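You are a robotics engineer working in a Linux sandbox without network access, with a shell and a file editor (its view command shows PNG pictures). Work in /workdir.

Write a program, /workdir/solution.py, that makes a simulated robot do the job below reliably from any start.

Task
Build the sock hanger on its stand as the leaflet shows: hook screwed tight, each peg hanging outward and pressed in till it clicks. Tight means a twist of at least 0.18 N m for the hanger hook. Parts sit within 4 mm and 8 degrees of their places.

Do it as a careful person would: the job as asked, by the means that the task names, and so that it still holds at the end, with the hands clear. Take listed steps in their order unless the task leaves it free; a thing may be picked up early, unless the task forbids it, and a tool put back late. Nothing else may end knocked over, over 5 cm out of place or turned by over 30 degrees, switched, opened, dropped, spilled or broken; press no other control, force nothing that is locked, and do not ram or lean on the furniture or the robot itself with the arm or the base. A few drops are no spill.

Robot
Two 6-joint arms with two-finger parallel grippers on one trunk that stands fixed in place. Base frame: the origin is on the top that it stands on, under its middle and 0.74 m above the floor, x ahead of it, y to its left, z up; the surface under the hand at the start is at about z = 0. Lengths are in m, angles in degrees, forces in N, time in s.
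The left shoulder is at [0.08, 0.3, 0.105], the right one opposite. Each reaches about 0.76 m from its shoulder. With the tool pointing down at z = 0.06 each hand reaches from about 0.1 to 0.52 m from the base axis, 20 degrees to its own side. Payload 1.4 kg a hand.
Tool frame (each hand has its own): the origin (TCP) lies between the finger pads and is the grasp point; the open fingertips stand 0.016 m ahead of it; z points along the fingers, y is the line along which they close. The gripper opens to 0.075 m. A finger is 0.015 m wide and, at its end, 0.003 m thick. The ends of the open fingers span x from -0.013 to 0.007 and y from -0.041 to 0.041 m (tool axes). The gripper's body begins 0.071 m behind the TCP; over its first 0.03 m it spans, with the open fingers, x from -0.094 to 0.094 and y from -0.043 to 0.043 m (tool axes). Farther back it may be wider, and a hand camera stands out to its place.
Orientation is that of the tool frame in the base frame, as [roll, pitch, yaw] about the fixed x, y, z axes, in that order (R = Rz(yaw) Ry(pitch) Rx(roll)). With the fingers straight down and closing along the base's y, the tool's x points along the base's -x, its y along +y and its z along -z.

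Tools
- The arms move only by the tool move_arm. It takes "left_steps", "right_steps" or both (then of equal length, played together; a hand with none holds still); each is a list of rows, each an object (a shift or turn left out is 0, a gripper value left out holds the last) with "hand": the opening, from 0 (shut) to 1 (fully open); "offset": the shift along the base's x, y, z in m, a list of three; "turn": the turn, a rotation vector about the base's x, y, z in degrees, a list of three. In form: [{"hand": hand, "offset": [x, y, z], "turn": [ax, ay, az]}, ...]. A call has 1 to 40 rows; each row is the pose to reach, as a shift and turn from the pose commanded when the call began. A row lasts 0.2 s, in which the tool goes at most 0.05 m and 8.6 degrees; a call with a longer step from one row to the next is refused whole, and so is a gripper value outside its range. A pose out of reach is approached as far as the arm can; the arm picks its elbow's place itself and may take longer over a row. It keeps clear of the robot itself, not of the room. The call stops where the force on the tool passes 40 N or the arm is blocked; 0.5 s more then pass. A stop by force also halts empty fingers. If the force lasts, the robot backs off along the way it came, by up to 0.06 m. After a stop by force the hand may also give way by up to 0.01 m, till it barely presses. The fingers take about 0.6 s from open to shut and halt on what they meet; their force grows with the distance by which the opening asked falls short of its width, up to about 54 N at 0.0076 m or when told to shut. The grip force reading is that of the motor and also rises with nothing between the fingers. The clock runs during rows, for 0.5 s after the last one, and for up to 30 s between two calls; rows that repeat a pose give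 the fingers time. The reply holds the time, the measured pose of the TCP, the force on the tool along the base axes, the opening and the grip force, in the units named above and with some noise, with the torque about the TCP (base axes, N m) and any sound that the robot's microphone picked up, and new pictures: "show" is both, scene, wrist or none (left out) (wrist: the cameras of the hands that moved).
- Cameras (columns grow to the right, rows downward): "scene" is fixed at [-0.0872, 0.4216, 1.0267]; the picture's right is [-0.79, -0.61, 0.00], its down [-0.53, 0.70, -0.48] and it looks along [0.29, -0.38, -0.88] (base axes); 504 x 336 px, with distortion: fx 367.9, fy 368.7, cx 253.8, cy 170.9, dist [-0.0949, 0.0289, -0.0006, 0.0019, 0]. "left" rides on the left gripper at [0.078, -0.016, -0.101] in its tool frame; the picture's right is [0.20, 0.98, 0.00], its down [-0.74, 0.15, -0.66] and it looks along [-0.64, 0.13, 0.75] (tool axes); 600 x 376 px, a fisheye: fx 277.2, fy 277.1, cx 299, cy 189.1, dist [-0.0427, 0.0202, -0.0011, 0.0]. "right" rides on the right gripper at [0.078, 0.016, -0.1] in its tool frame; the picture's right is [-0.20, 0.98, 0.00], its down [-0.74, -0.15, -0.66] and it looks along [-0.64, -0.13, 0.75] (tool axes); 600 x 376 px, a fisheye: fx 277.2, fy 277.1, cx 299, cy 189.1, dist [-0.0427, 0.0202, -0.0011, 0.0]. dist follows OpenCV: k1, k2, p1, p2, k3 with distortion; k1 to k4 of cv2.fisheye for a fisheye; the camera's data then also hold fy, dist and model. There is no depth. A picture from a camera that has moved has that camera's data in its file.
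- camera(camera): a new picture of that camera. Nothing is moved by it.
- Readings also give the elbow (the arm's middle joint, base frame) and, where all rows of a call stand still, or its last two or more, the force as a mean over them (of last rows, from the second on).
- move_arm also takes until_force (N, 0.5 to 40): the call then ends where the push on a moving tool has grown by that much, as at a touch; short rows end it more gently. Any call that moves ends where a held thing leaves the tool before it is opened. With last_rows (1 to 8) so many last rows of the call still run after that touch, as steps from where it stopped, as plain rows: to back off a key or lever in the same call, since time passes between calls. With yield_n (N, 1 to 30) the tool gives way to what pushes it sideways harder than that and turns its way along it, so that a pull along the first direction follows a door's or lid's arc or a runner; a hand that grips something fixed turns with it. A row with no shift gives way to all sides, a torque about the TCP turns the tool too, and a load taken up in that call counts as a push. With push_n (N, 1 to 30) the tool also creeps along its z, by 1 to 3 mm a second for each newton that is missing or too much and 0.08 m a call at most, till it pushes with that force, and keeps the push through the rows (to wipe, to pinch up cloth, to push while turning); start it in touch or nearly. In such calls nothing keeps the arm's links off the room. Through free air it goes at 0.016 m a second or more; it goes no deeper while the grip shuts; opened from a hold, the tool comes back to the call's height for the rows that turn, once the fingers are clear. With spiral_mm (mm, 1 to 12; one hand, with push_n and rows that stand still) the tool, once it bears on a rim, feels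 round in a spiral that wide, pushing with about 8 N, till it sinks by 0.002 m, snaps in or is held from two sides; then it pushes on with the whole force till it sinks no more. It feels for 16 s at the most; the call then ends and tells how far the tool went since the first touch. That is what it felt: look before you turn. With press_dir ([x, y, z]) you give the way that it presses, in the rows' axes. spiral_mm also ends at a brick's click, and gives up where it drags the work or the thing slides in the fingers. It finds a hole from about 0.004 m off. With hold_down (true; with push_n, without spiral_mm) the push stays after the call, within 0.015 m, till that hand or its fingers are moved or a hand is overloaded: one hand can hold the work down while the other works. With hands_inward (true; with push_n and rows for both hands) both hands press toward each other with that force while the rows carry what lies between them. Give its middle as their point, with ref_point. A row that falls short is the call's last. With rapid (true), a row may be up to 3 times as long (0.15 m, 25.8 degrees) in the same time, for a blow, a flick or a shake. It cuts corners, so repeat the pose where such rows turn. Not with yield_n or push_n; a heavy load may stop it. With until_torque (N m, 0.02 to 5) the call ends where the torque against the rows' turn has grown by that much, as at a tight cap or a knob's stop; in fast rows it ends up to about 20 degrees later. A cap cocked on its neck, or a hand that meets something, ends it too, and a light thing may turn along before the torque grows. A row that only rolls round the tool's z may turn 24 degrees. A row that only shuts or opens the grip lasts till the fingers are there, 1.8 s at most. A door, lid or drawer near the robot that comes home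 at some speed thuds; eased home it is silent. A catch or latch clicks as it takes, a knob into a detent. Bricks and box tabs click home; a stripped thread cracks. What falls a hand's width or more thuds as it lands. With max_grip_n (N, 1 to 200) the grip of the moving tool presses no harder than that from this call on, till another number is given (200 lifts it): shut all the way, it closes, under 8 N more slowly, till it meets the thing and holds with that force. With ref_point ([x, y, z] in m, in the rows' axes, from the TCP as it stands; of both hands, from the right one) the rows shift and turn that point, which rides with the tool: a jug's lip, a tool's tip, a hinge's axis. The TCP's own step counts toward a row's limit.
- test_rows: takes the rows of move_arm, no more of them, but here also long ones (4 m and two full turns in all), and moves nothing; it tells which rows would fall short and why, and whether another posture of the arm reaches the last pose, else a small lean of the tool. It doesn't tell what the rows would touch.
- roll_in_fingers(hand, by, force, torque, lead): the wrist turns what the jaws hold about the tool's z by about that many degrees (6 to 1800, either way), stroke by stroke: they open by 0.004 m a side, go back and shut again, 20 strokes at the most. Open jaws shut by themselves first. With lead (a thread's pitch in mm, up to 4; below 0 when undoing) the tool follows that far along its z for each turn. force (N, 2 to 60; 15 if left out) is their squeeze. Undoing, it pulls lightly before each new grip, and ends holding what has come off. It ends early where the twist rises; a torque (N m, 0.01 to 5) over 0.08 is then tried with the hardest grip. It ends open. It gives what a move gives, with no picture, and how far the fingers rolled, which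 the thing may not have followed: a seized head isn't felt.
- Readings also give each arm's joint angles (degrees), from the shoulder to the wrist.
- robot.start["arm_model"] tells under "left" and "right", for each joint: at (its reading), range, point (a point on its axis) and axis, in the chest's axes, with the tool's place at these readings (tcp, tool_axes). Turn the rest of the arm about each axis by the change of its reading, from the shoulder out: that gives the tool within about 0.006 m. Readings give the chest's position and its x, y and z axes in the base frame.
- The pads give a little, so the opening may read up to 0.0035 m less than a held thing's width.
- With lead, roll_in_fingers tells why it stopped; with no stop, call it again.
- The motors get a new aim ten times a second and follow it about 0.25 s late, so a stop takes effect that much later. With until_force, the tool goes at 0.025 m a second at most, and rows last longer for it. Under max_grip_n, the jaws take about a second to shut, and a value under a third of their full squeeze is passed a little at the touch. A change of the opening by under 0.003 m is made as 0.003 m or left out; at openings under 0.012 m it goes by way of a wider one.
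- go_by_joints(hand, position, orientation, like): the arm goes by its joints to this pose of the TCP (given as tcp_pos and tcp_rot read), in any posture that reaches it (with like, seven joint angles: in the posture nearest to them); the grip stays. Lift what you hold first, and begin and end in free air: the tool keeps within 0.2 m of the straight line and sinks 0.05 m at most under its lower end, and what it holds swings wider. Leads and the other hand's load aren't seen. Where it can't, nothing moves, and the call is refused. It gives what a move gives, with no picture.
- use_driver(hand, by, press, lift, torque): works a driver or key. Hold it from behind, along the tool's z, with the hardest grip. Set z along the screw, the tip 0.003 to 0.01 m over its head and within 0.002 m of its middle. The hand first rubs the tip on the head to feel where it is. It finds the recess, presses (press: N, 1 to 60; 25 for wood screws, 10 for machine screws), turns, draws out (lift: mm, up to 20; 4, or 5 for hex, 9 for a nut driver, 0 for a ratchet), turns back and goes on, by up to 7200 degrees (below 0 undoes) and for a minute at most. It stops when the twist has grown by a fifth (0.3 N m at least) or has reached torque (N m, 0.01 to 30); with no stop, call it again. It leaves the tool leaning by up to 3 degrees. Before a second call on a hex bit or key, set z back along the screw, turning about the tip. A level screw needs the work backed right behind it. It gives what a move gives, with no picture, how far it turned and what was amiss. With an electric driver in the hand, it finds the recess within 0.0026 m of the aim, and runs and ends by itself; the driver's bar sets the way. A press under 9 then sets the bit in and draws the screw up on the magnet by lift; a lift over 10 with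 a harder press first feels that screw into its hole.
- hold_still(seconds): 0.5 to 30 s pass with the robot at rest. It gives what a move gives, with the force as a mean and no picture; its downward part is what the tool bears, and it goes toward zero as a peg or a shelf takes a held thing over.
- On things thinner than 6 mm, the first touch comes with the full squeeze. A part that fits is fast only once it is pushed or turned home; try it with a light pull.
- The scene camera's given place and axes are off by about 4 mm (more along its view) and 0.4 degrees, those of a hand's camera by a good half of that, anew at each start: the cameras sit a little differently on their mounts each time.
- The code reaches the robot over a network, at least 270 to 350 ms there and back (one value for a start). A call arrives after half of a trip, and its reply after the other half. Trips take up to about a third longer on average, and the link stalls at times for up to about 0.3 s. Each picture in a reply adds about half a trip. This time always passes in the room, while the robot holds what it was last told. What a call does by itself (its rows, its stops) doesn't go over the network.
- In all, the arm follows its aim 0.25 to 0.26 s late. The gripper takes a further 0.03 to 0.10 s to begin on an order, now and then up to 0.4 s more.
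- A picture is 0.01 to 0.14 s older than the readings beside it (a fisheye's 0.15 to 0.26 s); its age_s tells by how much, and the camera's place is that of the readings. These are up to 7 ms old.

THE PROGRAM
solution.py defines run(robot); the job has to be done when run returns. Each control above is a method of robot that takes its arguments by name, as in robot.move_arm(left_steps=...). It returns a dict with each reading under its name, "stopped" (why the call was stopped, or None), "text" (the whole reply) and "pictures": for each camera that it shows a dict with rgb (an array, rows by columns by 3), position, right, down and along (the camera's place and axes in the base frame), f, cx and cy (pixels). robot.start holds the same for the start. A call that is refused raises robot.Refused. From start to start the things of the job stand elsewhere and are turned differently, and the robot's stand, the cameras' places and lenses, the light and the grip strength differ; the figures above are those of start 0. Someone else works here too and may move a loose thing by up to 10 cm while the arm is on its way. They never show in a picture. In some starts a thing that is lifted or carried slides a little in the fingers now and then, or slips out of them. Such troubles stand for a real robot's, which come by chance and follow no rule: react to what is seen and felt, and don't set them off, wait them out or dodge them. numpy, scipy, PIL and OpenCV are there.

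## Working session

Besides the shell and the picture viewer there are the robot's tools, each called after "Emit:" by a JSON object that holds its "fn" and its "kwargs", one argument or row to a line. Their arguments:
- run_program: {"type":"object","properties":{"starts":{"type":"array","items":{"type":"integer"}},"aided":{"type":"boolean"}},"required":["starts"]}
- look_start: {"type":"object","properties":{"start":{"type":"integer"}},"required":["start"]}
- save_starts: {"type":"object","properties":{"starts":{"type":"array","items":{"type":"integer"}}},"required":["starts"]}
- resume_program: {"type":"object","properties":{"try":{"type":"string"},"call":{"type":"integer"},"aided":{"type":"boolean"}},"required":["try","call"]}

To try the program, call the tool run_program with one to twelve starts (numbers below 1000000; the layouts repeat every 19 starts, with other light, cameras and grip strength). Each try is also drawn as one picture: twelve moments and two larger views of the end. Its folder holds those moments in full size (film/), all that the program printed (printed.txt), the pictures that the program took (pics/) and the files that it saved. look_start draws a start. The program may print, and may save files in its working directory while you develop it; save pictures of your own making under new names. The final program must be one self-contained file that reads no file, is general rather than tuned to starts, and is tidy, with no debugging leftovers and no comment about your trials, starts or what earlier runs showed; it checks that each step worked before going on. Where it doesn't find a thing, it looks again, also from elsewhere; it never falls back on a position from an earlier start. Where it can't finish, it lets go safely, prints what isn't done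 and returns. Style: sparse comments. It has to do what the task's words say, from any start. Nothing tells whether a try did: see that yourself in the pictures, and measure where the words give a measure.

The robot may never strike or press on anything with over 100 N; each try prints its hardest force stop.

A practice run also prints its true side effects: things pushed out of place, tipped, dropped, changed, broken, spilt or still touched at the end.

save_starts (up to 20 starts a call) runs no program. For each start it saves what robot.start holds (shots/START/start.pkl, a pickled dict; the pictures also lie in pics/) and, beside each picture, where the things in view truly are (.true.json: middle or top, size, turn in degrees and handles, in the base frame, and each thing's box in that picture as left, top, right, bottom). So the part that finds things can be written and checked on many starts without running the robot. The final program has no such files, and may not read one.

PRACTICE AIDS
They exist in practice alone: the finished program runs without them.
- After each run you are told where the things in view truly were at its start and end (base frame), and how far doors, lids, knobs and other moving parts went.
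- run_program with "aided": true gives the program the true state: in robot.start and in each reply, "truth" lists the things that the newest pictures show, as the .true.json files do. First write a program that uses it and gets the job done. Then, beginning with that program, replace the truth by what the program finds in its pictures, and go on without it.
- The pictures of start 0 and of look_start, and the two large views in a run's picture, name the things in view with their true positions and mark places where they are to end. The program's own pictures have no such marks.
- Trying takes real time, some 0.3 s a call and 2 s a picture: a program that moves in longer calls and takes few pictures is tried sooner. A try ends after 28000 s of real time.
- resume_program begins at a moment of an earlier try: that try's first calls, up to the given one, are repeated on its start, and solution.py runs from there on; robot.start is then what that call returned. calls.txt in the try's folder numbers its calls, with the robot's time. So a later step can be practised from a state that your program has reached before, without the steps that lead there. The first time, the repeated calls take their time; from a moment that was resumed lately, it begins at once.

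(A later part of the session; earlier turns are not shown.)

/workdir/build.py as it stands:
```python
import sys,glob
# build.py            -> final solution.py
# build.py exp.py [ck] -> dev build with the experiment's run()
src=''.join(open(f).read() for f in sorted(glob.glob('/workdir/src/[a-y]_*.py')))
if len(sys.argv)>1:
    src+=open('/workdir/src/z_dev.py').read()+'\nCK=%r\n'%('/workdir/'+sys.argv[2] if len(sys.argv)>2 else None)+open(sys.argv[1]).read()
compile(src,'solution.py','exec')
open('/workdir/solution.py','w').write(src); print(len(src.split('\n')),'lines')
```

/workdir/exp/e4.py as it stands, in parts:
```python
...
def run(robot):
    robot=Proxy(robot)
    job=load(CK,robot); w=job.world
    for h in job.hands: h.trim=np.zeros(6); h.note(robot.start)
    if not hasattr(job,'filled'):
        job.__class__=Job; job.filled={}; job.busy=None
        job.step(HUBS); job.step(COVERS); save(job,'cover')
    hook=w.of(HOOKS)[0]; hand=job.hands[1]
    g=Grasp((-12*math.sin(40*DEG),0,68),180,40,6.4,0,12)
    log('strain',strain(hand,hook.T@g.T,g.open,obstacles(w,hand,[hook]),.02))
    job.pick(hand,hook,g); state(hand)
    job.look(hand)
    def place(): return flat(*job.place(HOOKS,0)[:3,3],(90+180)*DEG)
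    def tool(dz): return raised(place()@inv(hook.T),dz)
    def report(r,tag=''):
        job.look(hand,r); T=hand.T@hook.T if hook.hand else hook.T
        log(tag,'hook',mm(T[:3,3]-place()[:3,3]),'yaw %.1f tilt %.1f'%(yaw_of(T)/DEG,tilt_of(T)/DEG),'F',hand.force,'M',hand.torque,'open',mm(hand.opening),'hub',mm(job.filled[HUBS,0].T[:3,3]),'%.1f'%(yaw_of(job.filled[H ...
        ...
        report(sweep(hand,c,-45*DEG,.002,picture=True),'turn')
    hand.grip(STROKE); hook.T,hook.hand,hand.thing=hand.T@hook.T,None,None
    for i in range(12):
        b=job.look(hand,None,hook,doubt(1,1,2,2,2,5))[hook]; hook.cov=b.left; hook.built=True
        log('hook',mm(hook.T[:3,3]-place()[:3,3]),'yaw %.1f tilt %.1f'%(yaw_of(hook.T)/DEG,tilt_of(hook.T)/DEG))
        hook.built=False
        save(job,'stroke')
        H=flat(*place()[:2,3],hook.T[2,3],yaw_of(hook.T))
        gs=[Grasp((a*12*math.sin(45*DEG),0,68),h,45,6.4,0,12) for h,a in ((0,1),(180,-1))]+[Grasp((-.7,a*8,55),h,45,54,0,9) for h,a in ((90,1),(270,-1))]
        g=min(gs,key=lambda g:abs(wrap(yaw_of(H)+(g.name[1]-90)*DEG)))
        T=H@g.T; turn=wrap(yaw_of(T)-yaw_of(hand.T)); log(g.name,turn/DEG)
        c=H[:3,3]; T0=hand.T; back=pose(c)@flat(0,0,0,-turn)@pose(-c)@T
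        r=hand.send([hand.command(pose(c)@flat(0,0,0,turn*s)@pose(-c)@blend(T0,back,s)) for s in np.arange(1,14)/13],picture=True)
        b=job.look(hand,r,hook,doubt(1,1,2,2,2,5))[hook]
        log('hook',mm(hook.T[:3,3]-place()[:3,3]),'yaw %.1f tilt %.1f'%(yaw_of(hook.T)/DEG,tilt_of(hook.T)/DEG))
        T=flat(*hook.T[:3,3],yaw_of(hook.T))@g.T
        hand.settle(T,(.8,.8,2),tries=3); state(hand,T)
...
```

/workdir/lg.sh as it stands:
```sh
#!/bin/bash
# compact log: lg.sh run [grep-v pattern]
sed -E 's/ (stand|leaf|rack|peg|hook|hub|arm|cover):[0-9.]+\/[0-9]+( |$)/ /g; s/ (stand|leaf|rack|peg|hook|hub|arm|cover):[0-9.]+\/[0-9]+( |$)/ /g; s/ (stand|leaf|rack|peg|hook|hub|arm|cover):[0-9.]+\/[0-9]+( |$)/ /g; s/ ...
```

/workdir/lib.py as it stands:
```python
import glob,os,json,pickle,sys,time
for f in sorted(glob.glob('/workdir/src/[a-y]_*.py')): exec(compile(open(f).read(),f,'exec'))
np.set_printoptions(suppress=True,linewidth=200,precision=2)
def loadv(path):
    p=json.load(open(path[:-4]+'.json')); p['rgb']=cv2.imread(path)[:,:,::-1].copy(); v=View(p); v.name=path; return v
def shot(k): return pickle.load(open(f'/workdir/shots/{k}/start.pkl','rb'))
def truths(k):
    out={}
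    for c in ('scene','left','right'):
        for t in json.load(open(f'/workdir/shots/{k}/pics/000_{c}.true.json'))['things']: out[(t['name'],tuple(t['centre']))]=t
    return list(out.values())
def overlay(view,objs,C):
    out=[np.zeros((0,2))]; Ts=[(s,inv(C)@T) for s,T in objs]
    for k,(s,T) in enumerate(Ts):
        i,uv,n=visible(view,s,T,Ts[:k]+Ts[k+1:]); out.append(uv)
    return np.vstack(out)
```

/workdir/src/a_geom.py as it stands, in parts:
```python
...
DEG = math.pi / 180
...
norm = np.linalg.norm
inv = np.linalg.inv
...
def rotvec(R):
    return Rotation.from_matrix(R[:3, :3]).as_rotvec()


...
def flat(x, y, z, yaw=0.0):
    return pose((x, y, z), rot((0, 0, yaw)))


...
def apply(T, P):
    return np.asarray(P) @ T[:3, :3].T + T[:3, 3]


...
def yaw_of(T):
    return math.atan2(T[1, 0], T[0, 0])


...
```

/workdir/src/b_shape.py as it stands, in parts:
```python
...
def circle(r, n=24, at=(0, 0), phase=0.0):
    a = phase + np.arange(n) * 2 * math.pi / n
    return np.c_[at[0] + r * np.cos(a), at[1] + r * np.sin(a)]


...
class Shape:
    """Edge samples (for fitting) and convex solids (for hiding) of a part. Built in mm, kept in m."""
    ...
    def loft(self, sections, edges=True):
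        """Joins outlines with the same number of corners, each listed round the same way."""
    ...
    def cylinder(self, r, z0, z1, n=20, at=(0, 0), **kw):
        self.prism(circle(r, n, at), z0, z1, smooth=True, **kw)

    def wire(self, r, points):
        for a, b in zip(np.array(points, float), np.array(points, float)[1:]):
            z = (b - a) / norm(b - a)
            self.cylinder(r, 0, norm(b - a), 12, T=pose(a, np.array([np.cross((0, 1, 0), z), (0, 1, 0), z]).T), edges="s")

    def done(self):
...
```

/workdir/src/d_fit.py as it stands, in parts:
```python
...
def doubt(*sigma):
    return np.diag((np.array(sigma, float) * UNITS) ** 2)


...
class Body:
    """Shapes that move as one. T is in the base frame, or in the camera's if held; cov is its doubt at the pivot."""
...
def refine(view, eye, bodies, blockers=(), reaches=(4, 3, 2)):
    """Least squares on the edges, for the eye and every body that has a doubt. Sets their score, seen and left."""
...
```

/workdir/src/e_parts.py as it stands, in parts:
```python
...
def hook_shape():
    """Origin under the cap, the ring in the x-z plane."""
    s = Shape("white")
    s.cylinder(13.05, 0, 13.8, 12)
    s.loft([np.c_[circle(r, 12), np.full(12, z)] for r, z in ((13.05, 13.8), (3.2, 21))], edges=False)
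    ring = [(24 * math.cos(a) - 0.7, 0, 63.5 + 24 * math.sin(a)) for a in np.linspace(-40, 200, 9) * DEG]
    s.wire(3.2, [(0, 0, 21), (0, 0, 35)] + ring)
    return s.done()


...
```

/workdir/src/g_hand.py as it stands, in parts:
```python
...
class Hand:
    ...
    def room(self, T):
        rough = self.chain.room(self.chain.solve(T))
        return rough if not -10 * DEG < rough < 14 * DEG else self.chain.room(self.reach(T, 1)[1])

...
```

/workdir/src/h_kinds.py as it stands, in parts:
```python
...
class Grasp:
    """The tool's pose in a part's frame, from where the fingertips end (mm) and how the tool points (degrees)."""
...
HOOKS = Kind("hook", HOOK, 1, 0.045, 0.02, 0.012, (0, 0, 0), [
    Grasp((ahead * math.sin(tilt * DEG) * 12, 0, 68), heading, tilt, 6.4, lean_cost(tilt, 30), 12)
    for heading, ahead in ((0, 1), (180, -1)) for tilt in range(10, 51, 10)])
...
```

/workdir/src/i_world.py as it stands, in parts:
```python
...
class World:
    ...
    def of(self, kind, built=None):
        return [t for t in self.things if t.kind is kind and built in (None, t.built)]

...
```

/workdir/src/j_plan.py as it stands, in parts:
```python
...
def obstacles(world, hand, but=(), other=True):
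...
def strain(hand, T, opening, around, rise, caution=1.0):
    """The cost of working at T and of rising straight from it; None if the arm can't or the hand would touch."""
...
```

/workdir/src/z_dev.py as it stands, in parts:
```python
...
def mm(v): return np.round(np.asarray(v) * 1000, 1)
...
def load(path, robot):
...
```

Emit:
{"fn": "resume_program", "kwargs": {
  "try": "005_start0",
  "call": 20
}}

```text
start 0: the program crashed; ended at 153 s after 32 calls; force stops 0; side effects: none; picture: runs/011_start0/film.png
truly, at the start (base frame, m): hanger hub middle [0.234, -0.458, 0.031], turned -65.0 degrees; hub cover middle [0.383, -0.424, 0.009], turned -115.0 degrees; hanger arm middle [0.144, 0.115, 0.008], turned -81.0 degrees; hanger arm middle [0.218, 0.207, 0.008], turned -100.0 degrees; hanger arm middle [0.342, 0.169, 0.008], turned -70.0 degrees; hanger arm middle [0.405, 0.166, 0.008], turned -101.0 degrees; hanger arm middle [0.198, 0.368, 0.008], turned -78.0 degrees; hanger arm middle [0.281, 0.329, 0.008], turned -69.0 degrees; hanger arm middle [0.385, 0.335, 0.008], turned -87.0 degrees; hanger arm middle [0.495, 0.372, 0.008], turned -112.0 degrees; hanger hook middle [0.448, -0.275, 0.054], turned -89.0 degrees; sock peg middle [0.218, -0.234, 0.042], turned -89.0 degrees; sock peg middle [0.268, -0.233, 0.042], turned -89.0 degrees; sock peg middle [0.318, -0.232, 0.042], turned -89.0 degrees; sock peg middle [0.368, -0.231, 0.042], turned -89.0 degrees; sock peg middle [0.219, -0.306, 0.042], turned -89.0 degrees
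truly, at the end (base frame, m): hanger hub middle [0.38, 0.02, 0.101], turned 0.0 degrees; hub cover middle [0.381, 0.02, 0.111], turned -62.0 degrees; hanger arm middle [0.144, 0.115, 0.008], turned -81.0 degrees; hanger arm middle [0.218, 0.207, 0.008], turned -100.0 degrees; hanger arm middle [0.342, 0.169, 0.008], turned -70.0 degrees; hanger arm middle [0.405, 0.166, 0.008], turned -101.0 degrees; hanger arm middle [0.198, 0.368, 0.008], turned -78.0 degrees; hanger arm middle [0.281, 0.329, 0.008], turned -69.0 degrees; hanger arm middle [0.385, 0.335, 0.008], turned -87.0 degrees; hanger arm middle [0.495, 0.372, 0.008], turned -112.0 degrees; hanger hook middle [0.448, -0.275, 0.054], turned -89.0 degrees; sock peg middle [0.218, -0.234, 0.042], turned -89.0 degrees; sock peg middle [0.268, -0.233, 0.042], turned -89.0 degrees; sock peg middle [0.318, -0.232, 0.042], turned -89.0 degrees; sock peg middle [0.368, -0.231, 0.042], turned -89.0 degrees; sock peg middle [0.219, -0.306, 0.042], turned -89.0 degrees
ye [ 1.1 -2.7 -0.4 -0.  -0.2  0.1] leaf:0.60/135 rack:0.90/175 hook:0.50/154 peg:0.69/58 peg:0.78/297 cover:0.93/260[-0.2 0.2 -0. -0.  0. -0.6] 0.4s
[38] look right eye [ 0.5 -0.7  0.5  0.1  0.   0.1] leaf:0.66/101 rack:0.87/211 hook:0.46/160 peg:0.69/16 peg:0.74/275 cover:0.91/245[-0.4 -0.7 -0. -0. -0.  0.1] 0.3s
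[42] look right eye [-0.   0.9  0.2  0.   0.1 -0. ] stand:0.86/371 leaf:0.79/146 hub:0.75/486 *cover:0.83/213[ 0.1 0.1 -0.1 0.1 -0.1 -0.1] 0.2s
[42]    part off [-0.5  2.  43.1 -0.3 -0.2 -0.1] F [0.4 0.3 0.1]
[43] look right eye [ 0.2  0.5 -0.1 -0.   0.  -0. ] stand:0.87/395 leaf:0.77/140 hub:0.75/407 *cover:0.84/214[-0. -0. -0.1 0.1 -0.1 -0. ] 0.2s
[43]    part off [-0.4  1.4 33.  -0.2  0.3 -0.3] F [1.6 2.2 0.7]
[45]  right pos [376.2  20.3 138.4] miss [0.5 0.1 1.5] rot [ 0.  -0.2 -0.1] F [-1.1 -1.  -1.3] M [ 0.   -0.02 -0.03] open 26.6 room 23
[46] look right eye [ 0.  -0.5  0.1 -0.   0.1  0. ] stand:0.87/426 leaf:0.72/130 hub:0.69/340 *cover:0.86/214[-0.  0.  0.  0.  0.1 -0. ] 0.2s
[46]    part off [-0.2 -0.4 20.9  0.2  0.4 -0. ] F [1.9 2.  0. ]
[47] look right eye [ 0.  -0.5 -0.1  0.  -0.1  0. ] stand:0.86/473 leaf:0.67/126 hub:0.67/264 *cover:0.83/214[-0.1 -0.1 -0.  0.1 -0.1 -0.1] 0.2s
[47]    part off [-0.2 -0.4 10.2  0.2  0.4 -0. ] F [1.8 1.  1.2]
[48] look right eye [ 0.3 -0.3  0.   0.  -0.   0. ] stand:0.85/519 leaf:0.63/119 hub:0.66/200 *cover:0.85/202[-0.1 0.  0.  0. -0.1 0. ] 0.2s
[48]    part off [ 0.5 -0.6 -0.4 -0.1 -0.1  0.2] F [2.  0.9 0.2]
[48] seat True
[51] look right eye [-0.1  0.2 -0.2 -0.1 -0.   0. ] stand:0.89/503 leaf:0.73/140 hub:0.68/189 cover:0.85/252[-0.  0.2 -0. -0.1 -0.2 -0.1] 0.2s
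[51] final [ 0.6 -0.6 -0.6 -0.2 -0.4  1.1]
[51] CHECKPOINT cover real 122s sim 147.0
[51] strain 1.1464272657727788
[52] look right eye [ 0.6 -1.4  0.8  0.1  0.  -0.3] stand:0.71/665 leaf:0.56/179 rack:0.83/159 peg:0.67/230 peg:0.69/258 peg:0.66/268 peg:0.66/268 peg:0.95/12 peg:0.76/194 peg:0.83/189 hook:0.58/150 0.5s
Traceback (most recent call last):
  File "solution.py", line 1718, in run
    job.pick(hand,hook,g); state(hand)
    ~~~~~~~~^^^^^^^^^^^^^
  File "solution.py", line 1403, in pick
    raise Trouble(f"the {thing.kind.name} lies otherwise than it seemed")
<run_path>.Trouble: the hook lies otherwise than it seemed
```

```bash
cd /workdir; ./lg.sh 011 | tail -n +28 | head -120
```

```text
[48] look right eye [ 0.3 -0.3 0. 0. -0. 0. ] *cover:0.85/202[-0.1 0. 0. 0. -0.1 0. ] 0.2s
[48] part off [ 0.5 -0.6 -0.4 -0.1 -0.1 0.2] F [2. 0.9 0.2]
[48] seat True
[51] look right eye [-0.1 0.2 -0.2 -0.1 -0. 0. ] cover:0.85/252[-0. 0.2 -0. -0.1 -0.2 -0.1] 0.2s
[51] final [ 0.6 -0.6 -0.6 -0.2 -0.4 1.1]
[51] CHECKPOINT cover real 122s sim 147.0
[51] strain 1.1464272657727788
[52] look right eye [ 0.6 -1.4 0.8 0.1 0. -0.3] peg:0.95/12 0.5s
Traceback (most recent call last):
 File "solution.py", line 1718, in run
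 job.pick(hand,hook,g); state(hand)
 ~~~~~~~~^^^^^^^^^^^^^
 File "solution.py", line 1403, in pick
 raise Trouble(f"the {thing.kind.name} lies otherwise than it seemed")
<run_path>.Trouble: the hook lies otherwise than it seemed
```

```bash
cd /workdir && cat > t20.py <<'EOF'
from lib import *
exec(open('src/z_dev.py').read())
for n in (36,38,42,52):
    f=glob.glob('runs/011_start0/ov/%04d.pkl'%n)
    if not f: continue
    d=pickle.load(open(f[0],'rb'))
    for name,T,held,sc,seen,b in d[-1]:
        if name in('hook','rack'): print(n,name,mm(T[:3,3]),(rotvec(T)/DEG).round(1),round(sc,2),seen)
EOF
python3 t20.py; cat zoom.py; ls runs/011_start0/ov | tr '\n' ' '; python3 - <<'EOF'
import cv2,numpy as np
a=cv2.imread('/workdir/runs/011_start0/ov/0052_right.jpg')[430:752,480:760]
b=cv2.imread('/workdir/runs/011_start0/ov/0038_right.jpg')
cv2.imwrite('/workdir/v/a.png',np.hstack([cv2.resize(a,None,fx=752/322,fy=752/322,interpolation=cv2.INTER_CUBIC)[:752],b]))
EOF
```

```text
36 rack [ 214.  -222.2    0.1] [ -0.1   0.  -88.7] 0.9 175
36 hook [ 445.3 -274.     8. ] [  0.7  -0.  -89.1] 0.5 154
38 rack [ 214.  -222.1    0.1] [ -0.1  -0.  -88.7] 0.87 211
38 hook [ 445.6 -274.1    8. ] [  0.7   0.7 -89.5] 0.46 160
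42 rack [ 214.  -222.1    0.1] [ -0.1  -0.  -88.7] 0.0 0
52 rack [ 214.  -222.     0.1] [ -0.1  -0.  -88.7] 0.83 159
52 hook [ 445.4 -273.8    8. ] [  0.6   0.7 -85.9] 0.58 150
import sys,cv2,numpy as np,os
# zoom.py out cols scale file@x0,y0,x1,y1 ...   (picture turned upright; ticks in raw pixel coordinates)
def zoom(im,c,sc,name='',gain=1.0,rot=True,draw=None):
    x0,y0,x1,y1=c
    z=cv2.resize(np.clip(im[y0:y1,x0:x1]*gain,0,255).astype(np.uint8),None,fx=sc,fy=sc,interpolation=cv2.INTER_CUBIC)
    if draw is not None:
        for pts,col in draw:
            for u,v in pts:
                if np.isfinite(u+v): cv2.circle(z,(int(((u-x0+.5)*sc-.5)*16),int(((v-y0+.5)*sc-.5)*16)),12,col,-1,cv2.LINE_AA,4)
    if rot: z=z[::-1,::-1].copy()
    H,W=z.shape[:2]
    for x in range((x0+19)//20*20,x1,20):
        u=int((x-x0+.5)*sc); u=W-1-u if rot else u
        cv2.line(z,(u,0),(u,6),(0,255,255)); cv2.putText(z,str(x),(u-12,18),0,0.35,(0,255,255))
    for y in range((y0+19)//20*20,y1,20):
        v=int((y-y0+.5)*sc); v=H-1-v if rot else v
        cv2.line(z,(0,v),(6,v),(0,255,255)); cv2.putText(z,str(y),(8,v+4),0,0.35,(0,255,255))
    cv2.putText(z,name,(40,H-6),0,0.45,(255,255,255))
    return z
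def tile(ims,cols,out):
    H=max(i.shape[0] for i in ims);W=max(i.shape[1] for i in ims)
    ims=[cv2.copyMakeBorder(i,0,H-i.shape[0],0,W-i.shape[1],0) for i in ims]
    while len(ims)%cols: ims.append(ims[0]*0)
    cv2.imwrite(out,np.vstack([np.hstack(ims[r:r+cols]) for r in range(0,len(ims),cols)]))
if __name__=='__main__':
    ims=[]
    for f in sys.argv[4:]:
        f,c=f.split('@'); c=list(map(int,c.split(',')))
        ims.append(zoom(cv2.imread(f),c,float(sys.argv[3]),os.path.basename(f)[:-4],1.3))
    tile(ims,int(sys.argv[2]),sys.argv[1])
0021.pkl 0021_right.jpg 0023.pkl 0023_right.jpg 0027.pkl 0027_right.jpg 0028.pkl 0028_right.jpg 0031.pkl 0031_right.jpg 0032.pkl 0032_right.jpg 0035.pkl 0035_right.jpg 0036.pkl 0036_right.jpg 0038.pkl 0038_right.jpg 0042.pkl 0042_right.jpg 0043.pkl 0043_right.jpg 0046.pkl 0046_right.jpg 0047.pkl 0047_right.jpg 0048.pkl 0048_right.jpg 0051.pkl 0051_right.jpg 0052.pkl 0052_right.jpg 
```

View /workdir/v/a.png

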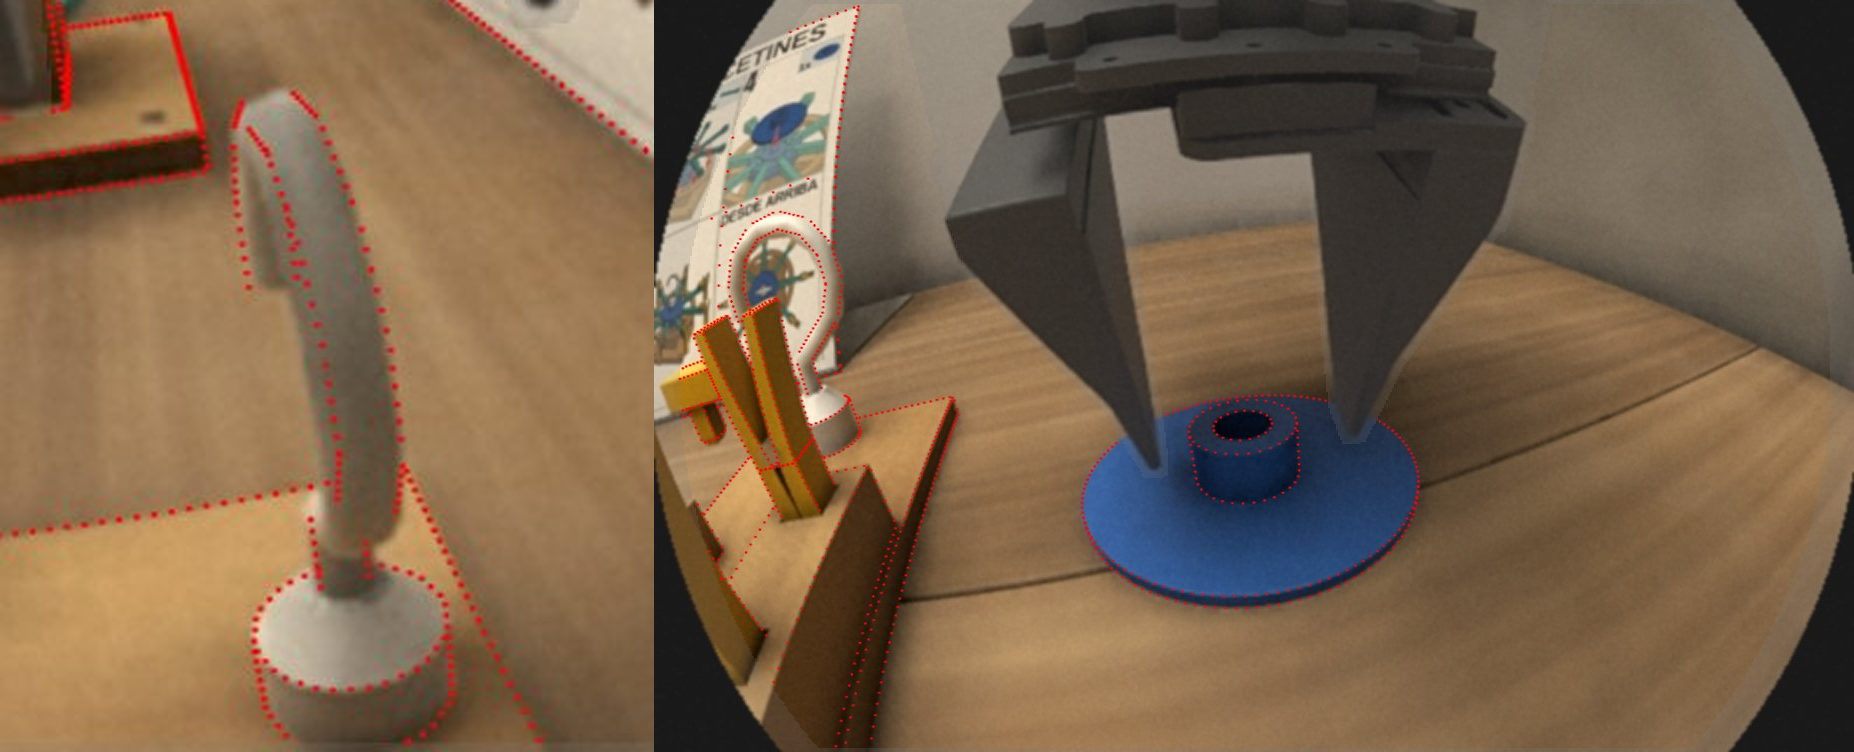

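```bash
cd /workdir && ls runs/011_start0/pics | head -8; ls runs/011_start0/pics | wc -l; cat > dev.py <<'EOF'
from lib import *
exec(open('/workdir/src/z_dev.py').read())
def looks(run):
    """(view, eye pose, items, call) for every look of a run"""
    run=glob.glob('/workdir/runs/%s*'%run)[0]; out=[]
    pics=[(p,json.load(open(p[:-4]+'.json'))) for p in sorted(glob.glob(run+'/pics/*_left.png')+glob.glob(run+'/pics/*_right.png'))]
    for f in sorted(glob.glob(run+'/ov/*.pkl')):
        d=pickle.load(open(f,'rb')); name,mount,width,q,lash,read,eyeT,prior,items=d
        c=[(norm(inv(read)[:3,:3]@(np.array(j['position'])-read[:3,3])-MOUNT[name]),p) for p,j in pics if name in p]
        out.append((int(f[-8:-4]),c,d))
    return out
EOF
sed -n 1,3p runs/011_start0/calls.txt; cat runs/011_start0/pics/$(ls runs/011_start0/pics | tail -2 | head -1) | head -c 600; ls runs/011_start0/pics | tail -6; ls runs/009_start0/pics | tail -3
```

```text
033_right.json
033_right.png
036_right.json
036_right.png
041_right.json
041_right.png
043_right.json
043_right.png
32
1 0.4 s camera
2 8.6 s move_arm
3 12.5 s move_arm
{"position": [0.4309, -0.4036, 0.1423], "right": [-0.9703, 0.1861, 0.1545], "down": [0.1742, 0.0942, 0.9802], "along": [0.1678, 0.978, -0.1238], "f": 277.2, "cx": 299.0, "cy": 189.1, "fy": 277.1, "dist": [-0.0427, 0.0202, -0.0011, 0.0], "model": "fisheye", "age_s": 0.204}069_right.json
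069_right.png
072_right.json
072_right.png
073_right.json
073_right.png
231_right.png
235_right.json
235_right.png
```

```bash
cd /workdir && cat > dev.py <<'EOF'
from lib import *
exec(open('/workdir/src/z_dev.py').read())
def looks(run):
    """(call, picture path, record) for every look of a run; record = name,mount,width,q,lash,read,eyeT,prior,items"""
    run=glob.glob('/workdir/runs/%s*'%run)[0]; out=[]
    pics=[(p,np.array(json.load(open(p[:-4]+'.json'))['position'])) for p in sorted(glob.glob(run+'/pics/*_left.png')+glob.glob(run+'/pics/*_right.png'))]
    for f in sorted(glob.glob(run+'/ov/*.pkl')):
        d=pickle.load(open(f,'rb')); name,read=d[0],d[5]
        want=apply(read,(0.078,0.016 if name=='right' else -0.016,-0.1005))
        c=[(norm(p[1]-want),k) for k,p in enumerate(pics) if name in p[0]][:3]
        if not c: continue
        k=next((k for e,k in c if e<0.003),None)
        if k is None: continue
        out.append((int(f[-8:-4]),pics[k][0],d)); pics=pics[k+1:]
    return out
EOF
cat > t20.py <<'EOF'
from dev import *
data=[]
for run in ('005','008','009','010','011'):
    for n,p,d in looks(run):
        for name,T,held,sc,seen,b in d[-1]:
            if name=='hook' and seen>120 and norm(T[:3,3]-d[6][:3,3])<.3: data.append((run,n,p,d[6],T,sc,norm(T[:3,3]-d[6][:3,3])))
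data.sort(key=lambda d:d[-1]); print(len(data),[(d[0],d[1],round(d[5],2),round(d[6],2)) for d in data[:14]])
data=data[:12]; views=[loadv(d[2]) for d in data]
def hook(r=3.2,R=24,cx=-.7,cz=63.5,stem=35,a0=-40,a1=200,n=9):
    s = Shape("white")
    s.cylinder(13.05, 0, 13.8, 12)
    s.loft([np.c_[circle(rr, 12), np.full(12, z)] for rr, z in ((13.05, 13.8), (3.2, 21))], edges=False)
    ring = [(R * math.cos(a) +cx, 0, cz + R * math.sin(a)) for a in np.linspace(a0, a1, n) * DEG]
    s.wire(r, [(0, 0, 21), (0, 0, stem)] + ring)
    return s.done()
def ev(**k):
    s=hook(**k); out=[];yaws=[]
    for d,v in zip(data,views):
        b=Body(s,flat(*d[4][:3,3],-89*DEG),doubt(1.5,1.5,.7,.5,.5,2)); refine(v,Body([],d[3]),[b],reaches=(4,3,2,2)); out.append(b.score); yaws.append(yaw_of(b.T)/DEG)
    print(k,np.mean(out).round(3),np.array(out).round(2),np.round(yaws,0)[:4])
ev()
for k in (dict(r=3.0),dict(r=3.5),dict(r=3.8),dict(R=23),dict(R=25),dict(cx=0),dict(cx=-1.5),dict(cz=62.5),dict(cz=64.5),dict(n=13),dict(stem=32),dict(stem=38),dict(a0=-50),dict(a0=-30)): ev(**k)
EOF
python3 t20.py
```

```text
6 [('011', 52, 0.58, np.float64(0.19)), ('010', 194, 0.53, np.float64(0.2)), ('011', 38, 0.46, np.float64(0.24)), ('009', 179, 0.42, np.float64(0.24)), ('011', 36, 0.5, np.float64(0.25)), ('009', 177, 0.54, np.float64(0.25))]
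{} 0.474 [0.56 0.55 0.41 0.38 0.47 0.48] [-90. -88. -90. -90.]
{'r': 3.0} 0.466 [0.54 0.55 0.41 0.37 0.46 0.47] [-90. -87. -90. -90.]
{'r': 3.5} 0.484 [0.53 0.58 0.42 0.41 0.49 0.48] [-88. -90. -90. -90.]
{'r': 3.8} 0.531 [0.68 0.68 0.41 0.43 0.5  0.49] [-88. -89. -90. -89.]
{'R': 23} 0.468 [0.52 0.55 0.41 0.37 0.47 0.49] [-89. -87. -91. -90.]
{'R': 25} 0.464 [0.56 0.56 0.4  0.39 0.44 0.45] [-90. -88. -89. -89.]
{'cx': 0} 0.483 [0.54 0.58 0.43 0.43 0.47 0.45] [-90. -88. -91. -90.]
{'cx': -1.5} 0.464 [0.55 0.52 0.37 0.35 0.48 0.51] [-90. -87. -90. -90.]
{'cz': 62.5} 0.473 [0.54 0.57 0.4  0.4  0.46 0.47] [-90. -88. -90. -89.]
{'cz': 64.5} 0.458 [0.54 0.54 0.41 0.35 0.47 0.45] [-90. -88. -90. -90.]
{'n': 13} 0.483 [0.57 0.56 0.42 0.41 0.47 0.48] [-90. -87. -90. -89.]
{'stem': 32} 0.493 [0.56 0.57 0.42 0.46 0.47 0.48] [-90. -88. -91. -89.]
{'stem': 38} 0.468 [0.55 0.55 0.39 0.37 0.48 0.47] [-90. -87. -90. -89.]
{'a0': -50} 0.469 [0.55 0.54 0.38 0.38 0.47 0.48] [-90. -88. -90. -89.]
{'a0': -30} 0.478 [0.6  0.56 0.42 0.36 0.48 0.44] [-89. -88. -90. -90.]
```

```bash
cd /workdir && cat >> t20.py <<'EOF'
print()
for k in (dict(r=4),dict(r=4.3),dict(r=4,cx=0),dict(r=4,cx=0,stem=32),dict(r=4,cx=0,stem=32,cz=62.5),dict(r=4,cx=0,stem=32,R=23)): ev(**k)
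class R: start=shot(0); last={}
job=load('runs/011_start0/ck_0051.pkl',R()); w=job.world; hook=w.of(HOOKS)[0]; hand=job.hands[1]
for t in (25,30,35,40,45):
  for g in (Grasp((-12*math.sin(t*DEG),0,68),180,t,6.4,0,12),Grasp((-.7,8,55),90,t,54,0,9)):
    print(g.name,strain(hand,hook.T@g.T,g.open,obstacles(w,hand,[hook]),.02),hand.room(hook.T@g.T)/DEG)
EOF
python3 t20.py | tail -16
```

```text
{'r': 4} 0.57 [0.75 0.78 0.42 0.45 0.52 0.5 ] [-88. -88. -89. -89.]
{'r': 4.3} 0.58 [0.72 0.77 0.45 0.5  0.54 0.51] [-88. -88. -89. -89.]
{'r': 4, 'cx': 0} 0.593 [0.77 0.8  0.44 0.49 0.54 0.51] [-88. -88. -90. -89.]
{'r': 4, 'cx': 0, 'stem': 32} 0.598 [0.78 0.79 0.45 0.48 0.56 0.53] [-88. -88. -90. -89.]
{'r': 4, 'cx': 0, 'stem': 32, 'cz': 62.5} 0.623 [0.81 0.77 0.47 0.51 0.59 0.57] [-88. -90. -89. -89.]
{'r': 4, 'cx': 0, 'stem': 32, 'R': 23} 0.601 [0.78 0.73 0.48 0.5  0.57 0.54] [-88. -89. -89. -89.]
((-5.071419140888393, 0, 68), 180, 25) 0.6458169658014975 11.425419809969881
((-0.7, 8, 55), 90, 25) 0.0 47.302395407303905
((-5.999999999999999, 0, 68), 180, 30) 0.7702921048106068 10.407471531735755
((-0.7, 8, 55), 90, 30) 0.0 54.6246978127975
((-6.882917236212553, 0, 68), 180, 35) 0.9344206235507382 9.06340488657778
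((-0.7, 8, 55), 90, 35) 0.0 60.54032329148371
((-7.713451316238471, 0, 68), 180, 40) 1.1464272657727788 7.326753853455527
((-0.7, 8, 55), 90, 40) 0.05943684421711071 54.31371567223434
((-8.48528137423857, 0, 68), 180, 45) None 5.109282148460123
((-0.7, 8, 55), 90, 45) None 48.265788294179
```

```bash
cd /workdir && python3 - <<'EOF'
p='/workdir/src/e_parts.py'; s=open(p).read()
s=s.replace("(24 * math.cos(a) - 0.7, 0, 63.5 + 24 * math.sin(a))","(23.5 * math.cos(a), 0, 62.5 + 23.5 * math.sin(a))").replace("s.wire(3.2, [(0, 0, 21), (0, 0, 35)] + ring)","s.wire(4, [(0, 0, 21), (0, 0, 32)] + ring)").replace("(13.05, 13.8), (3.2, 21)","(13.05, 13.8), (4, 21)")
open(p,'w').write(s)
p='/workdir/exp/e4.py'; s=open(p).read()
s=s.replace("g=Grasp((-12*math.sin(40*DEG),0,68),180,40,6.4,0,12)","g=Grasp((0,8,55),90,40,54.5,0,9)")
s=s.replace("(90+180)*DEG","0")
s=s.replace("h,45,6.4,0,12","h,45,8,0,12").replace("(-.7,a*8,55),h,45,54,0,9","(0,a*8,55),h,45,54.5,0,9")
open(p,'w').write(s)
EOF
python3 build.py exp/e4.py runs/011_start0/ck_0051.pkl
```

```text
1757 lines
```

Emit:
{"fn": "resume_program", "kwargs": {
  "try": "011_start0",
  "call": 51
}}

```text
start 0: the program crashed; ended at 394 s after 123 calls; force stops 0; side effects: none; picture: runs/012_start0/film.png
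truly, at the start (base frame, m): hanger hub middle [0.234, -0.458, 0.031], turned -65.0 degrees; hub cover middle [0.383, -0.424, 0.009], turned -115.0 degrees; hanger arm middle [0.144, 0.115, 0.008], turned -81.0 degrees; hanger arm middle [0.218, 0.207, 0.008], turned -100.0 degrees; hanger arm middle [0.342, 0.169, 0.008], turned -70.0 degrees; hanger arm middle [0.405, 0.166, 0.008], turned -101.0 degrees; hanger arm middle [0.198, 0.368, 0.008], turned -78.0 degrees; hanger arm middle [0.281, 0.329, 0.008], turned -69.0 degrees; hanger arm middle [0.385, 0.335, 0.008], turned -87.0 degrees; hanger arm middle [0.495, 0.372, 0.008], turned -112.0 degrees; hanger hook middle [0.448, -0.275, 0.054], turned -89.0 degrees; sock peg middle [0.218, -0.234, 0.042], turned -89.0 degrees; sock peg middle [0.268, -0.233, 0.042], turned -89.0 degrees; sock peg middle [0.318, -0.232, 0.042], turned -89.0 degrees; sock peg middle [0.368, -0.231, 0.042], turned -89.0 degrees; sock peg middle [0.219, -0.306, 0.042], turned -89.0 degrees
truly, at the end (base frame, m): hanger hub middle [0.38, 0.02, 0.101], turned -2.0 degrees; hub cover middle [0.38, 0.02, 0.111], turned -65.0 degrees; hanger arm middle [0.144, 0.115, 0.008], turned -81.0 degrees; hanger arm middle [0.218, 0.207, 0.008], turned -100.0 degrees; hanger arm middle [0.342, 0.169, 0.008], turned -70.0 degrees; hanger arm middle [0.405, 0.166, 0.008], turned -101.0 degrees; hanger arm middle [0.198, 0.368, 0.008], turned -78.0 degrees; hanger arm middle [0.281, 0.329, 0.008], turned -69.0 degrees; hanger arm middle [0.385, 0.335, 0.008], turned -87.0 degrees; hanger arm middle [0.495, 0.372, 0.008], turned -112.0 degrees; hanger hook middle [0.38, 0.019, 0.171], turned -69.0 degrees; sock peg middle [0.217, -0.234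, 0.042], turned -89.0 degrees; sock peg middle [0.267, -0.233, 0.042], turned -89.0 degrees; sock peg middle [0.317, -0.232, 0.042], turned -89.0 degrees; sock peg middle [0.367, -0.231, 0.042], turned -89.0 degrees; sock peg middle [0.219, -0.306, 0.042], turned -89.0 degrees
4 -0.8 0.9 1. -0.1] 0.2s
[161] hook [ 0.2 -0.1  5.2] yaw 14.2 tilt 0.8
[164]  right pos [376.8  18.1 197.3] miss [0.4 0.3 0.3] rot [0.  0.1 0.1] F [2.3 1.7 1.6] M [0.03 0.02 0.01] open 74.5 room 10
[165]  right pos [376.   17.5 199.2] miss [-0.4 -0.4  2.2] rot [ 0.2 -0.2 -0.2] F [-1.8 -0.6 -0.3] M [ 0.03 -0.02 -0.01] open 54.4 room 11
[166]   tool yaw -90.8 lag [-0.5 -0.7 -1.5  0.9  0.4 -0.3] F [2.7 1.4 1.5] M [0.01 0.07 0.07] 54.4
[167]   tool yaw -105.4 lag [-0.4 -0.9 -2.3  0.8 -0.1  0.1] F [1.1 0.6 0.7] M [0.01 0.11 0.06] 54.4
[168]   tool yaw -120.1 lag [-0.3 -1.1 -2.3  0.5 -0.1  0. ] F [1.8 2.3 2. ] M [0.01 0.09 0.11] 54.4
[169]   tool yaw -134.7 lag [-0.7 -2.  -1.7  0.5 -0.   0.2] F [2.2 2.2 1.8] M [-0.01  0.06  0.11] 54.4
[170]   tool yaw -149.4 lag [-1.9 -1.7 -0.9  0.6 -0.1  0.2] F [-2.1 -3.2 -0.7] M [ 0.16 -0.04  0.09] 54.4
[171]   tool yaw -164.2 lag [-1.6 -1.2 -0.9  0.6  0.2  0.2] F [-0.7 -1.1  0.4] M [ 0.07 -0.01  0.05] 54.4
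[171] look right eye [ 0.  -0.1  0.2  0.  -0.   0.1] stand:0.90/241 leaf:0.72/168 rack:0.98/25 cover:0.65/136 hub:0.90/9 *hook:0.65/170[-0.1 0.2 0.1 0. -0.2 -0.1] 0.2s
[171] turn hook [-0.2 -0.7  5.7] yaw -73.5 tilt 3.0 F [-0.7 -1.1  0.4] M [ 0.07 -0.01  0.05] open 54.4 hub [375.7  20.1  70.9] 90.5
[173] look right eye [-0.1  0.1 -0.2 -0.  -0.   0. ] stand:0.92/239 leaf:0.73/165 rack:0.95/26 cover:0.88/135 hub:0.88/9 hook:0.64/186[ 0.  0.4 -1.1 -1.1 -1.1 0.9] 1.9s
[173] hook [ 1.2 -0.2  4.6] yaw -74.2 tilt 1.9
[173] CHECKPOINT stroke real 859s sim None
[173] ((-8.48528137423857, 0, 68), 180, 45) 90.55588942234587
[174] look right eye [-0.  -0.   0.1  0.   0.1  0. ] stand:0.97/238 leaf:0.64/89 cover:0.86/110 hook:0.70/166[ 0.3 0.3 -0.2 -1.6 1.5 -0.6] 0.2s
[174] hook [0.4 0.6 4.4] yaw -69.9 tilt 0.9
Traceback (most recent call last):
  File "solution.py", line 1749, in run
    hand.settle(T,(.8,.8,2),tries=3); state(hand,T)
    ~~~~~~~~~~~^^^^^^^^^^^^^^^^^^^^^
  File "solution.py", line 921, in settle
    self.go(T)
    ~~~~~~~^^^
  File "solution.py", line 898, in go
    reply = self.send(self.steps(self.command(T), step), **options)
                                 ~~~~~~~~~~~~^^^
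  File "solution.py", line 892, in command
    raise Trouble("a place is out of reach")
<run_path>.Trouble: a place is out of reach
```

```bash
cd /workdir; ./lg.sh 012 | head -75
```

```text
[51] strain 0.06134377529371138
[52] look right eye [-0. -0.2 0.3 -0. 0. -0.2] 0.4s
[54] look right eye [-0.1 0.3 0.2 -0.1 0.1 -0.1] 0.2s
[58] right pos [ 443.2 -275.5 95.3] miss rot F [ 0. 1. -2.4] M [ 0.02 -0.02 -0.02] open 54.4 room 58
[59] look right eye [ 0.4 0.5 0.6 0. 0.1 -0. ] *hook:0.68/169[ 0.5 0.1 -0.4 0.6 -0.8 -0.7] 3.2s
[60] look right eye [ 0.4 -0.4 -0.4 0.3 0. 0. ] *hook:0.61/171[ 0.4 0.3 -0.2 0.2 -0.7 -0.2] 0.3s
[60] hook [ 2.4 -1.8 26. ] yaw -1.0 tilt 0.7 F [-2.3 -1.5 -1.8] M [ 0.04 -0.04 0.01] open 54.4 hub [375.7 20.1 70.9] 90.5
[61] look right eye [ 0.1 -0.1 -0.1 0.1 0. 0. ] *hook:0.63/171[ 0.3 0. -0.3 0.2 -0.6 0.1] 0.2s
[61] hook [ 1.4 -2.1 18.4] yaw -0.4 tilt 0.5 F [0.1 0.2 1.2] M [-0.06 0.02 -0.04] open 54.4 hub [375.7 20.1 70.9] 90.5
[66] CHECKPOINT over real 245s sim 175.6
[67] look right eye [ 0.3 -0.2 0.2 0. 0.1 0. ] *hook:0.64/171[-0. 0.2 0.1 0.4 0. -0.1] 0.2s
[67] down 12 hook [ 0.2 -0.2 9.3] yaw -0.1 tilt 0.8 F [1.8 1.3 2.3] M [-0.01 0.03 0. ] open 54.4 hub [375.7 20.1 70.9] 90.5
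[68] look right eye [-0.3 0.7 -0.1 -0.2 -0.3 -0. ] *hook:0.65/170[-0.2 0.1 0.2 0.2 0.1 -0.1] 0.2s
[68] down 8 hook [0.4 0.7 8.4] yaw 0.1 tilt 0.5 F [2.1 2. 2. ] M [-0.04 0.03 -0.03] open 54.4 hub [375.7 20.1 70.9] 90.5
[69] look right eye [-0.1 -0.1 -0.2 0. -0. -0. ] *hook:0.64/171[ 0. -0. 0.1 0.2 -0.2 0.1] 0.2s
[69] down 5 hook [0.2 0.7 8.1] yaw -0.3 tilt 0.7 F [2.2 1.8 3. ] M [-0.03 0.03 -0.04] open 54.4 hub [375.7 20.1 70.9] 90.5
[70] look right eye [ 0.2 -0.4 -0.3 0.1 0. -0.1] *hook:0.64/171[ 0.1 -0. -0. 0.2 -0.2 0.1] 0.2s
[70] down 2 hook [-0.3 1. 8.2] yaw -0.5 tilt 1.0 F [-0.8 -1.7 -0.6] M [ 0.05 -0.02 0.01] open 54.4 hub [375.7 20.1 70.9] 90.5
[70] CHECKPOINT down real 285s sim 183.2
[71] look right eye [-0.1 -0.4 -0.6 0. -0.1 0.1] *hook:0.65/171[ 0. -0. 0.2 0.1 -0.2 -0. ] 0.2s
[71] turn hook [0.5 0.6 8.1] yaw -45.3 tilt 0.8 F [-0.4 0.3 -0.1] M [ 0.02 -0.01 0.05] open 54.4 hub [375.7 20.1 70.9] 90.5
[72] look right eye [-0.2 0.2 -0.1 -0.1 0.1 -0.1] *hook:0.63/171[ 0.1 -0. -0.1 -0. -0.2 0. ] 0.2s
[72] turn hook [ 0.2 -0.1 7.7] yaw -89.5 tilt 1.2 F [-1.7 -1.4 -1.1] M [ 0.01 -0.05 0.05] open 54.4 hub [375.7 20.1 70.9] 90.5
[74] look right eye [ 0. 0.1 0. -0. 0. -0. ] hook:0.62/189[ 0.1 -0.2 0.4 0.3 0.2 0.9] 2.9s
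[74] hook [-0.4 -0.1 8.1] yaw -93.2 tilt 1.2
[74] CHECKPOINT stroke real 326s sim None
[74] ((-8.48528137423857, 0, 68), 180, 45) 86.13183147012163
[75] look right eye [-1.1 0.3 0.4 -0. 0.2 0.1] hook:0.68/165[-0.1 -0.4 -0.4 -1.3 0.7 -1.2] 0.2s
[75] hook [ 0.1 -0.4 7.6] yaw -88.8 tilt 0.4
[77] right pos [375.6 17.4 212. ] miss [-0.2 -0.5 -0.4] rot [-0.1 0. -0.1] F [-0.3 0.5 -0.9] M [ 0.01 -0.02 -0.01] open 74.9 room 23
[78] right pos [375.4 17.2 212.3] miss [-0.4 -0.7 -0.2] rot [-0.1 0.3 0. ] F [-1.9 -0.4 -0.9] M [ 0.02 -0.05 0.02] open 7.6 room 23
[79] tool yaw -103.6 lag [ 0.6 -1.3 -0.1 0.7 0.1 0.3] F [1.9 1.6 1.6] M [-0.12 0.03 0.05] 7.6
[80] tool yaw -118.2 lag [-0. -1. 0.1 0.4 0. 0.4] F [2.4 1.4 2.5] M [-0.08 0.04 0.06] 7.6
[81] tool yaw -132.9 lag [-0.1 -1.2 -0. 0.5 0. 0.3] F [-0.1 -1.6 0.7] M [-0.03 -0.04 0.13] 7.6
[82] tool yaw -147.3 lag [-0.3 -0.5 0.6 0.5 -0. 0.4] F [-2. -2. -0.6] M [ 0.05 -0.07 0.1 ] 7.6
[83] tool yaw -161.9 lag [-0.4 -0.5 0.6 0.6 0.1 0.3] F [0.9 1.3 0.9] M [0.01 0. 0.11] 7.6
[84] tool yaw -176.7 lag [-0.2 -0.2 0.8 0.4 -0.1 0.2] F [-1.2 -2.2 0.5] M [ 0.04 -0.05 0.08] 7.6
[84] look right eye [ 0.2 -0.2 -0.1 -0.1 0. 0. ] *hook:0.79/120[-0.3 0.3 -0.8 0.1 0.1 -0.1] 0.1s
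[84] turn hook [ 0.1 -0.2 7.4] yaw -176.4 tilt 0.5 F [-1.2 -2.2 0.5] M [ 0.04 -0.05 0.08] open 7.6 hub [375.7 20.1 70.9] 90.5
[86] look right eye [-0.2 0.3 -0.2 -0.1 -0. 0. ] hook:0.81/143[ 0.4 -0.3 -1.1 0.3 0.4 0.1] 1.8s
[86] hook [-0.2 -0.4 7.6] yaw -176.4 tilt 1.0
[86] CHECKPOINT stroke real 383s sim None
[86] ((0, -8, 55), 270, 45) 90.76019529930448
[87] look right eye [-0.3 -0.1 0.4 -0. 0. 0.1] hook:0.63/188[-0. 0. -0.5 -1.3 -0.2 -0.1] 0.1s
[87] hook [ 0.4 -0.1 7.1] yaw -179.7 tilt 1.5
[89] right pos [376. 17.8 197.8] miss [-0.1 0. -1.1] rot [-0.1 0.2 0.1] F [5.2 2.2 1.4] M [ 0.04 -0.06 -0.04] open 74.5 room 27
[90] right pos [375.5 16.5 200.3] miss [-0.6 -1.3 1.4] rot [0.1 0.2 0.1] F [2. 0.9 1.4] M [-0.04 0.01 -0.01] open 54.7 room 27
[91] tool yaw -104.7 lag [-0.9 -1.5 -1.8 0.6 -0.1 0. ] F [2. 1. 0.9] M [0.01 0.1 0.11] 54.7
[92] tool yaw -119.5 lag [-1.5 -0.5 -1.5 0.5 -0.3 0. ] F [1.5 0.1 1.1] M [-0.1 -0.02 0.08] 54.7
[93] tool yaw -133.9 lag [-1.9 -1.1 -1.1 0.2 -0.2 0.4] F [3.5 3.1 2.2] M [-0.07 0.12 0.09] 54.7
[94] tool yaw -148.8 lag [-1.7 -0.4 -1. 0.5 -0.2 0.1] F [1.9 1. 1.8] M [-0.02 0.08 0.09] 54.7
[95] tool yaw -163.5 lag [-2. -0.2 -1.6 0.3 -0.3 0.2] F [-1.5 -3.5 -0.7] M [ 0.12 -0.04 0.09] 54.7
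[96] tool yaw -178.0 lag [-1.8 -0.1 -0.7 0.5 -0.2 0.5] F [-1.4 -1.8 -0.2] M [0.12 0. 0.06] 54.7
[96] look right eye [ 0.1 -0.3 -0. -0.1 0. 0. ] *hook:0.67/170[ 0. -0.1 0. -0. -0.4 0.1] 0.2s
[96] turn hook [ 0.5 -0.3 6.6] yaw 92.0 tilt 1.8 F [-1.4 -1.8 -0.2] M [0.12 0. 0.06] open 54.7 hub [375.7 20.1 70.9] 90.5
[98] look right eye [-0.1 0. 0.1 0. -0. -0. ] hook:0.65/187[ 0. 0.2 -0.8 -0.2 -0.3 2.1] 3.6s
[98] hook [ 0.6 -0.2 6.7] yaw 91.6 tilt 1.9
[98] CHECKPOINT stroke real 435s sim None
[98] ((8.48528137423857, 0, 68), 0, 45) 89.59793175033113
[99] look right eye [-0.4 0.1 0.2 -0. 0.1 0.1] hook:0.69/179[ 0.6 -0.1 -0.4 1.9 -0.7 0.2] 0.2s
[99] hook [0. 0.3 6.3] yaw 97.2 tilt 0.3
[101] right pos [375.7 18.1 212.3] miss [-0.2 -0.5 1.2] rot [ 0.3 0. -0.5] F [5.5 3. 3.3] M [-0.02 0.08 0.01] open 74.9 room 17
[102] right pos [376.1 18.1 211.6] miss [ 0.2 -0.5 0.5] rot [-0.2 0.1 -0.1] F [1.3 1.4 1.6] M [-0.06 -0.03 -0.03] open 7.6 room 16
[103] tool yaw -98.2 lag [ 1.4 -1.1 0.6 0.3 0.2 -0. ] F [2.6 1.2 2.6] M [-0.11 0.03 0.11] 7.6
[104] tool yaw -113.3 lag [0.4 0.4 0.9 0.1 0.1 0.1] F [4. 2.6 6. ] M [-0.25 0.02 0.02] 7.6
[105] tool yaw -128.0 lag [ 0.6 -1.3 1.1 0.4 0.3 0.4] F [4.6 3.2 2.7] M [-0.1 0.05 0.07] 7.6
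[106] tool yaw -143.0 lag [0. 0.1 1.1 0.5 0.3 0.1] F [1.6 1.2 2.2] M [-0.08 0.04 0.09] 7.6
[107] tool yaw -157.7 lag [1.2 0.4 1. 0.4 0.1 0.3] F [4.2 5.2 4.3] M [-0.18 0.05 0.09] 7.6
[108] tool yaw -172.8 lag [-0.2 0.3 0.7 0.3 0.1 -0. ] F [-5.4 -5.7 -0.4] M [ 0.06 -0.06 -0.03] 7.6
[108] look right eye [ 0.5 1.2 -0.9 -0.1 -0. -0. ] *hook:0.70/115[-0.3 0.2 -0.7 0.3 0.3 -0.4] 0.2s
[108] turn hook [ 0.6 -1.7 7.5] yaw 8.8 tilt 1.5 F [-5.4 -5.7 -0.4] M [ 0.06 -0.06 -0.03] open 7.6 hub [375.7 20.1 70.9] 90.5
[110] look right eye [-0.1 -0.4 0.1 -0. -0. -0. ] hook:0.78/148[-1. -0.3 -1.4 -1.4 0.2 0.3] 1.9s
[110] hook [-0.5 -0.3 6.8] yaw 9.7 tilt 0.1
[110] CHECKPOINT stroke real 491s sim None
[110] ((0, 8, 55), 90, 45) 92.55106034342134
```

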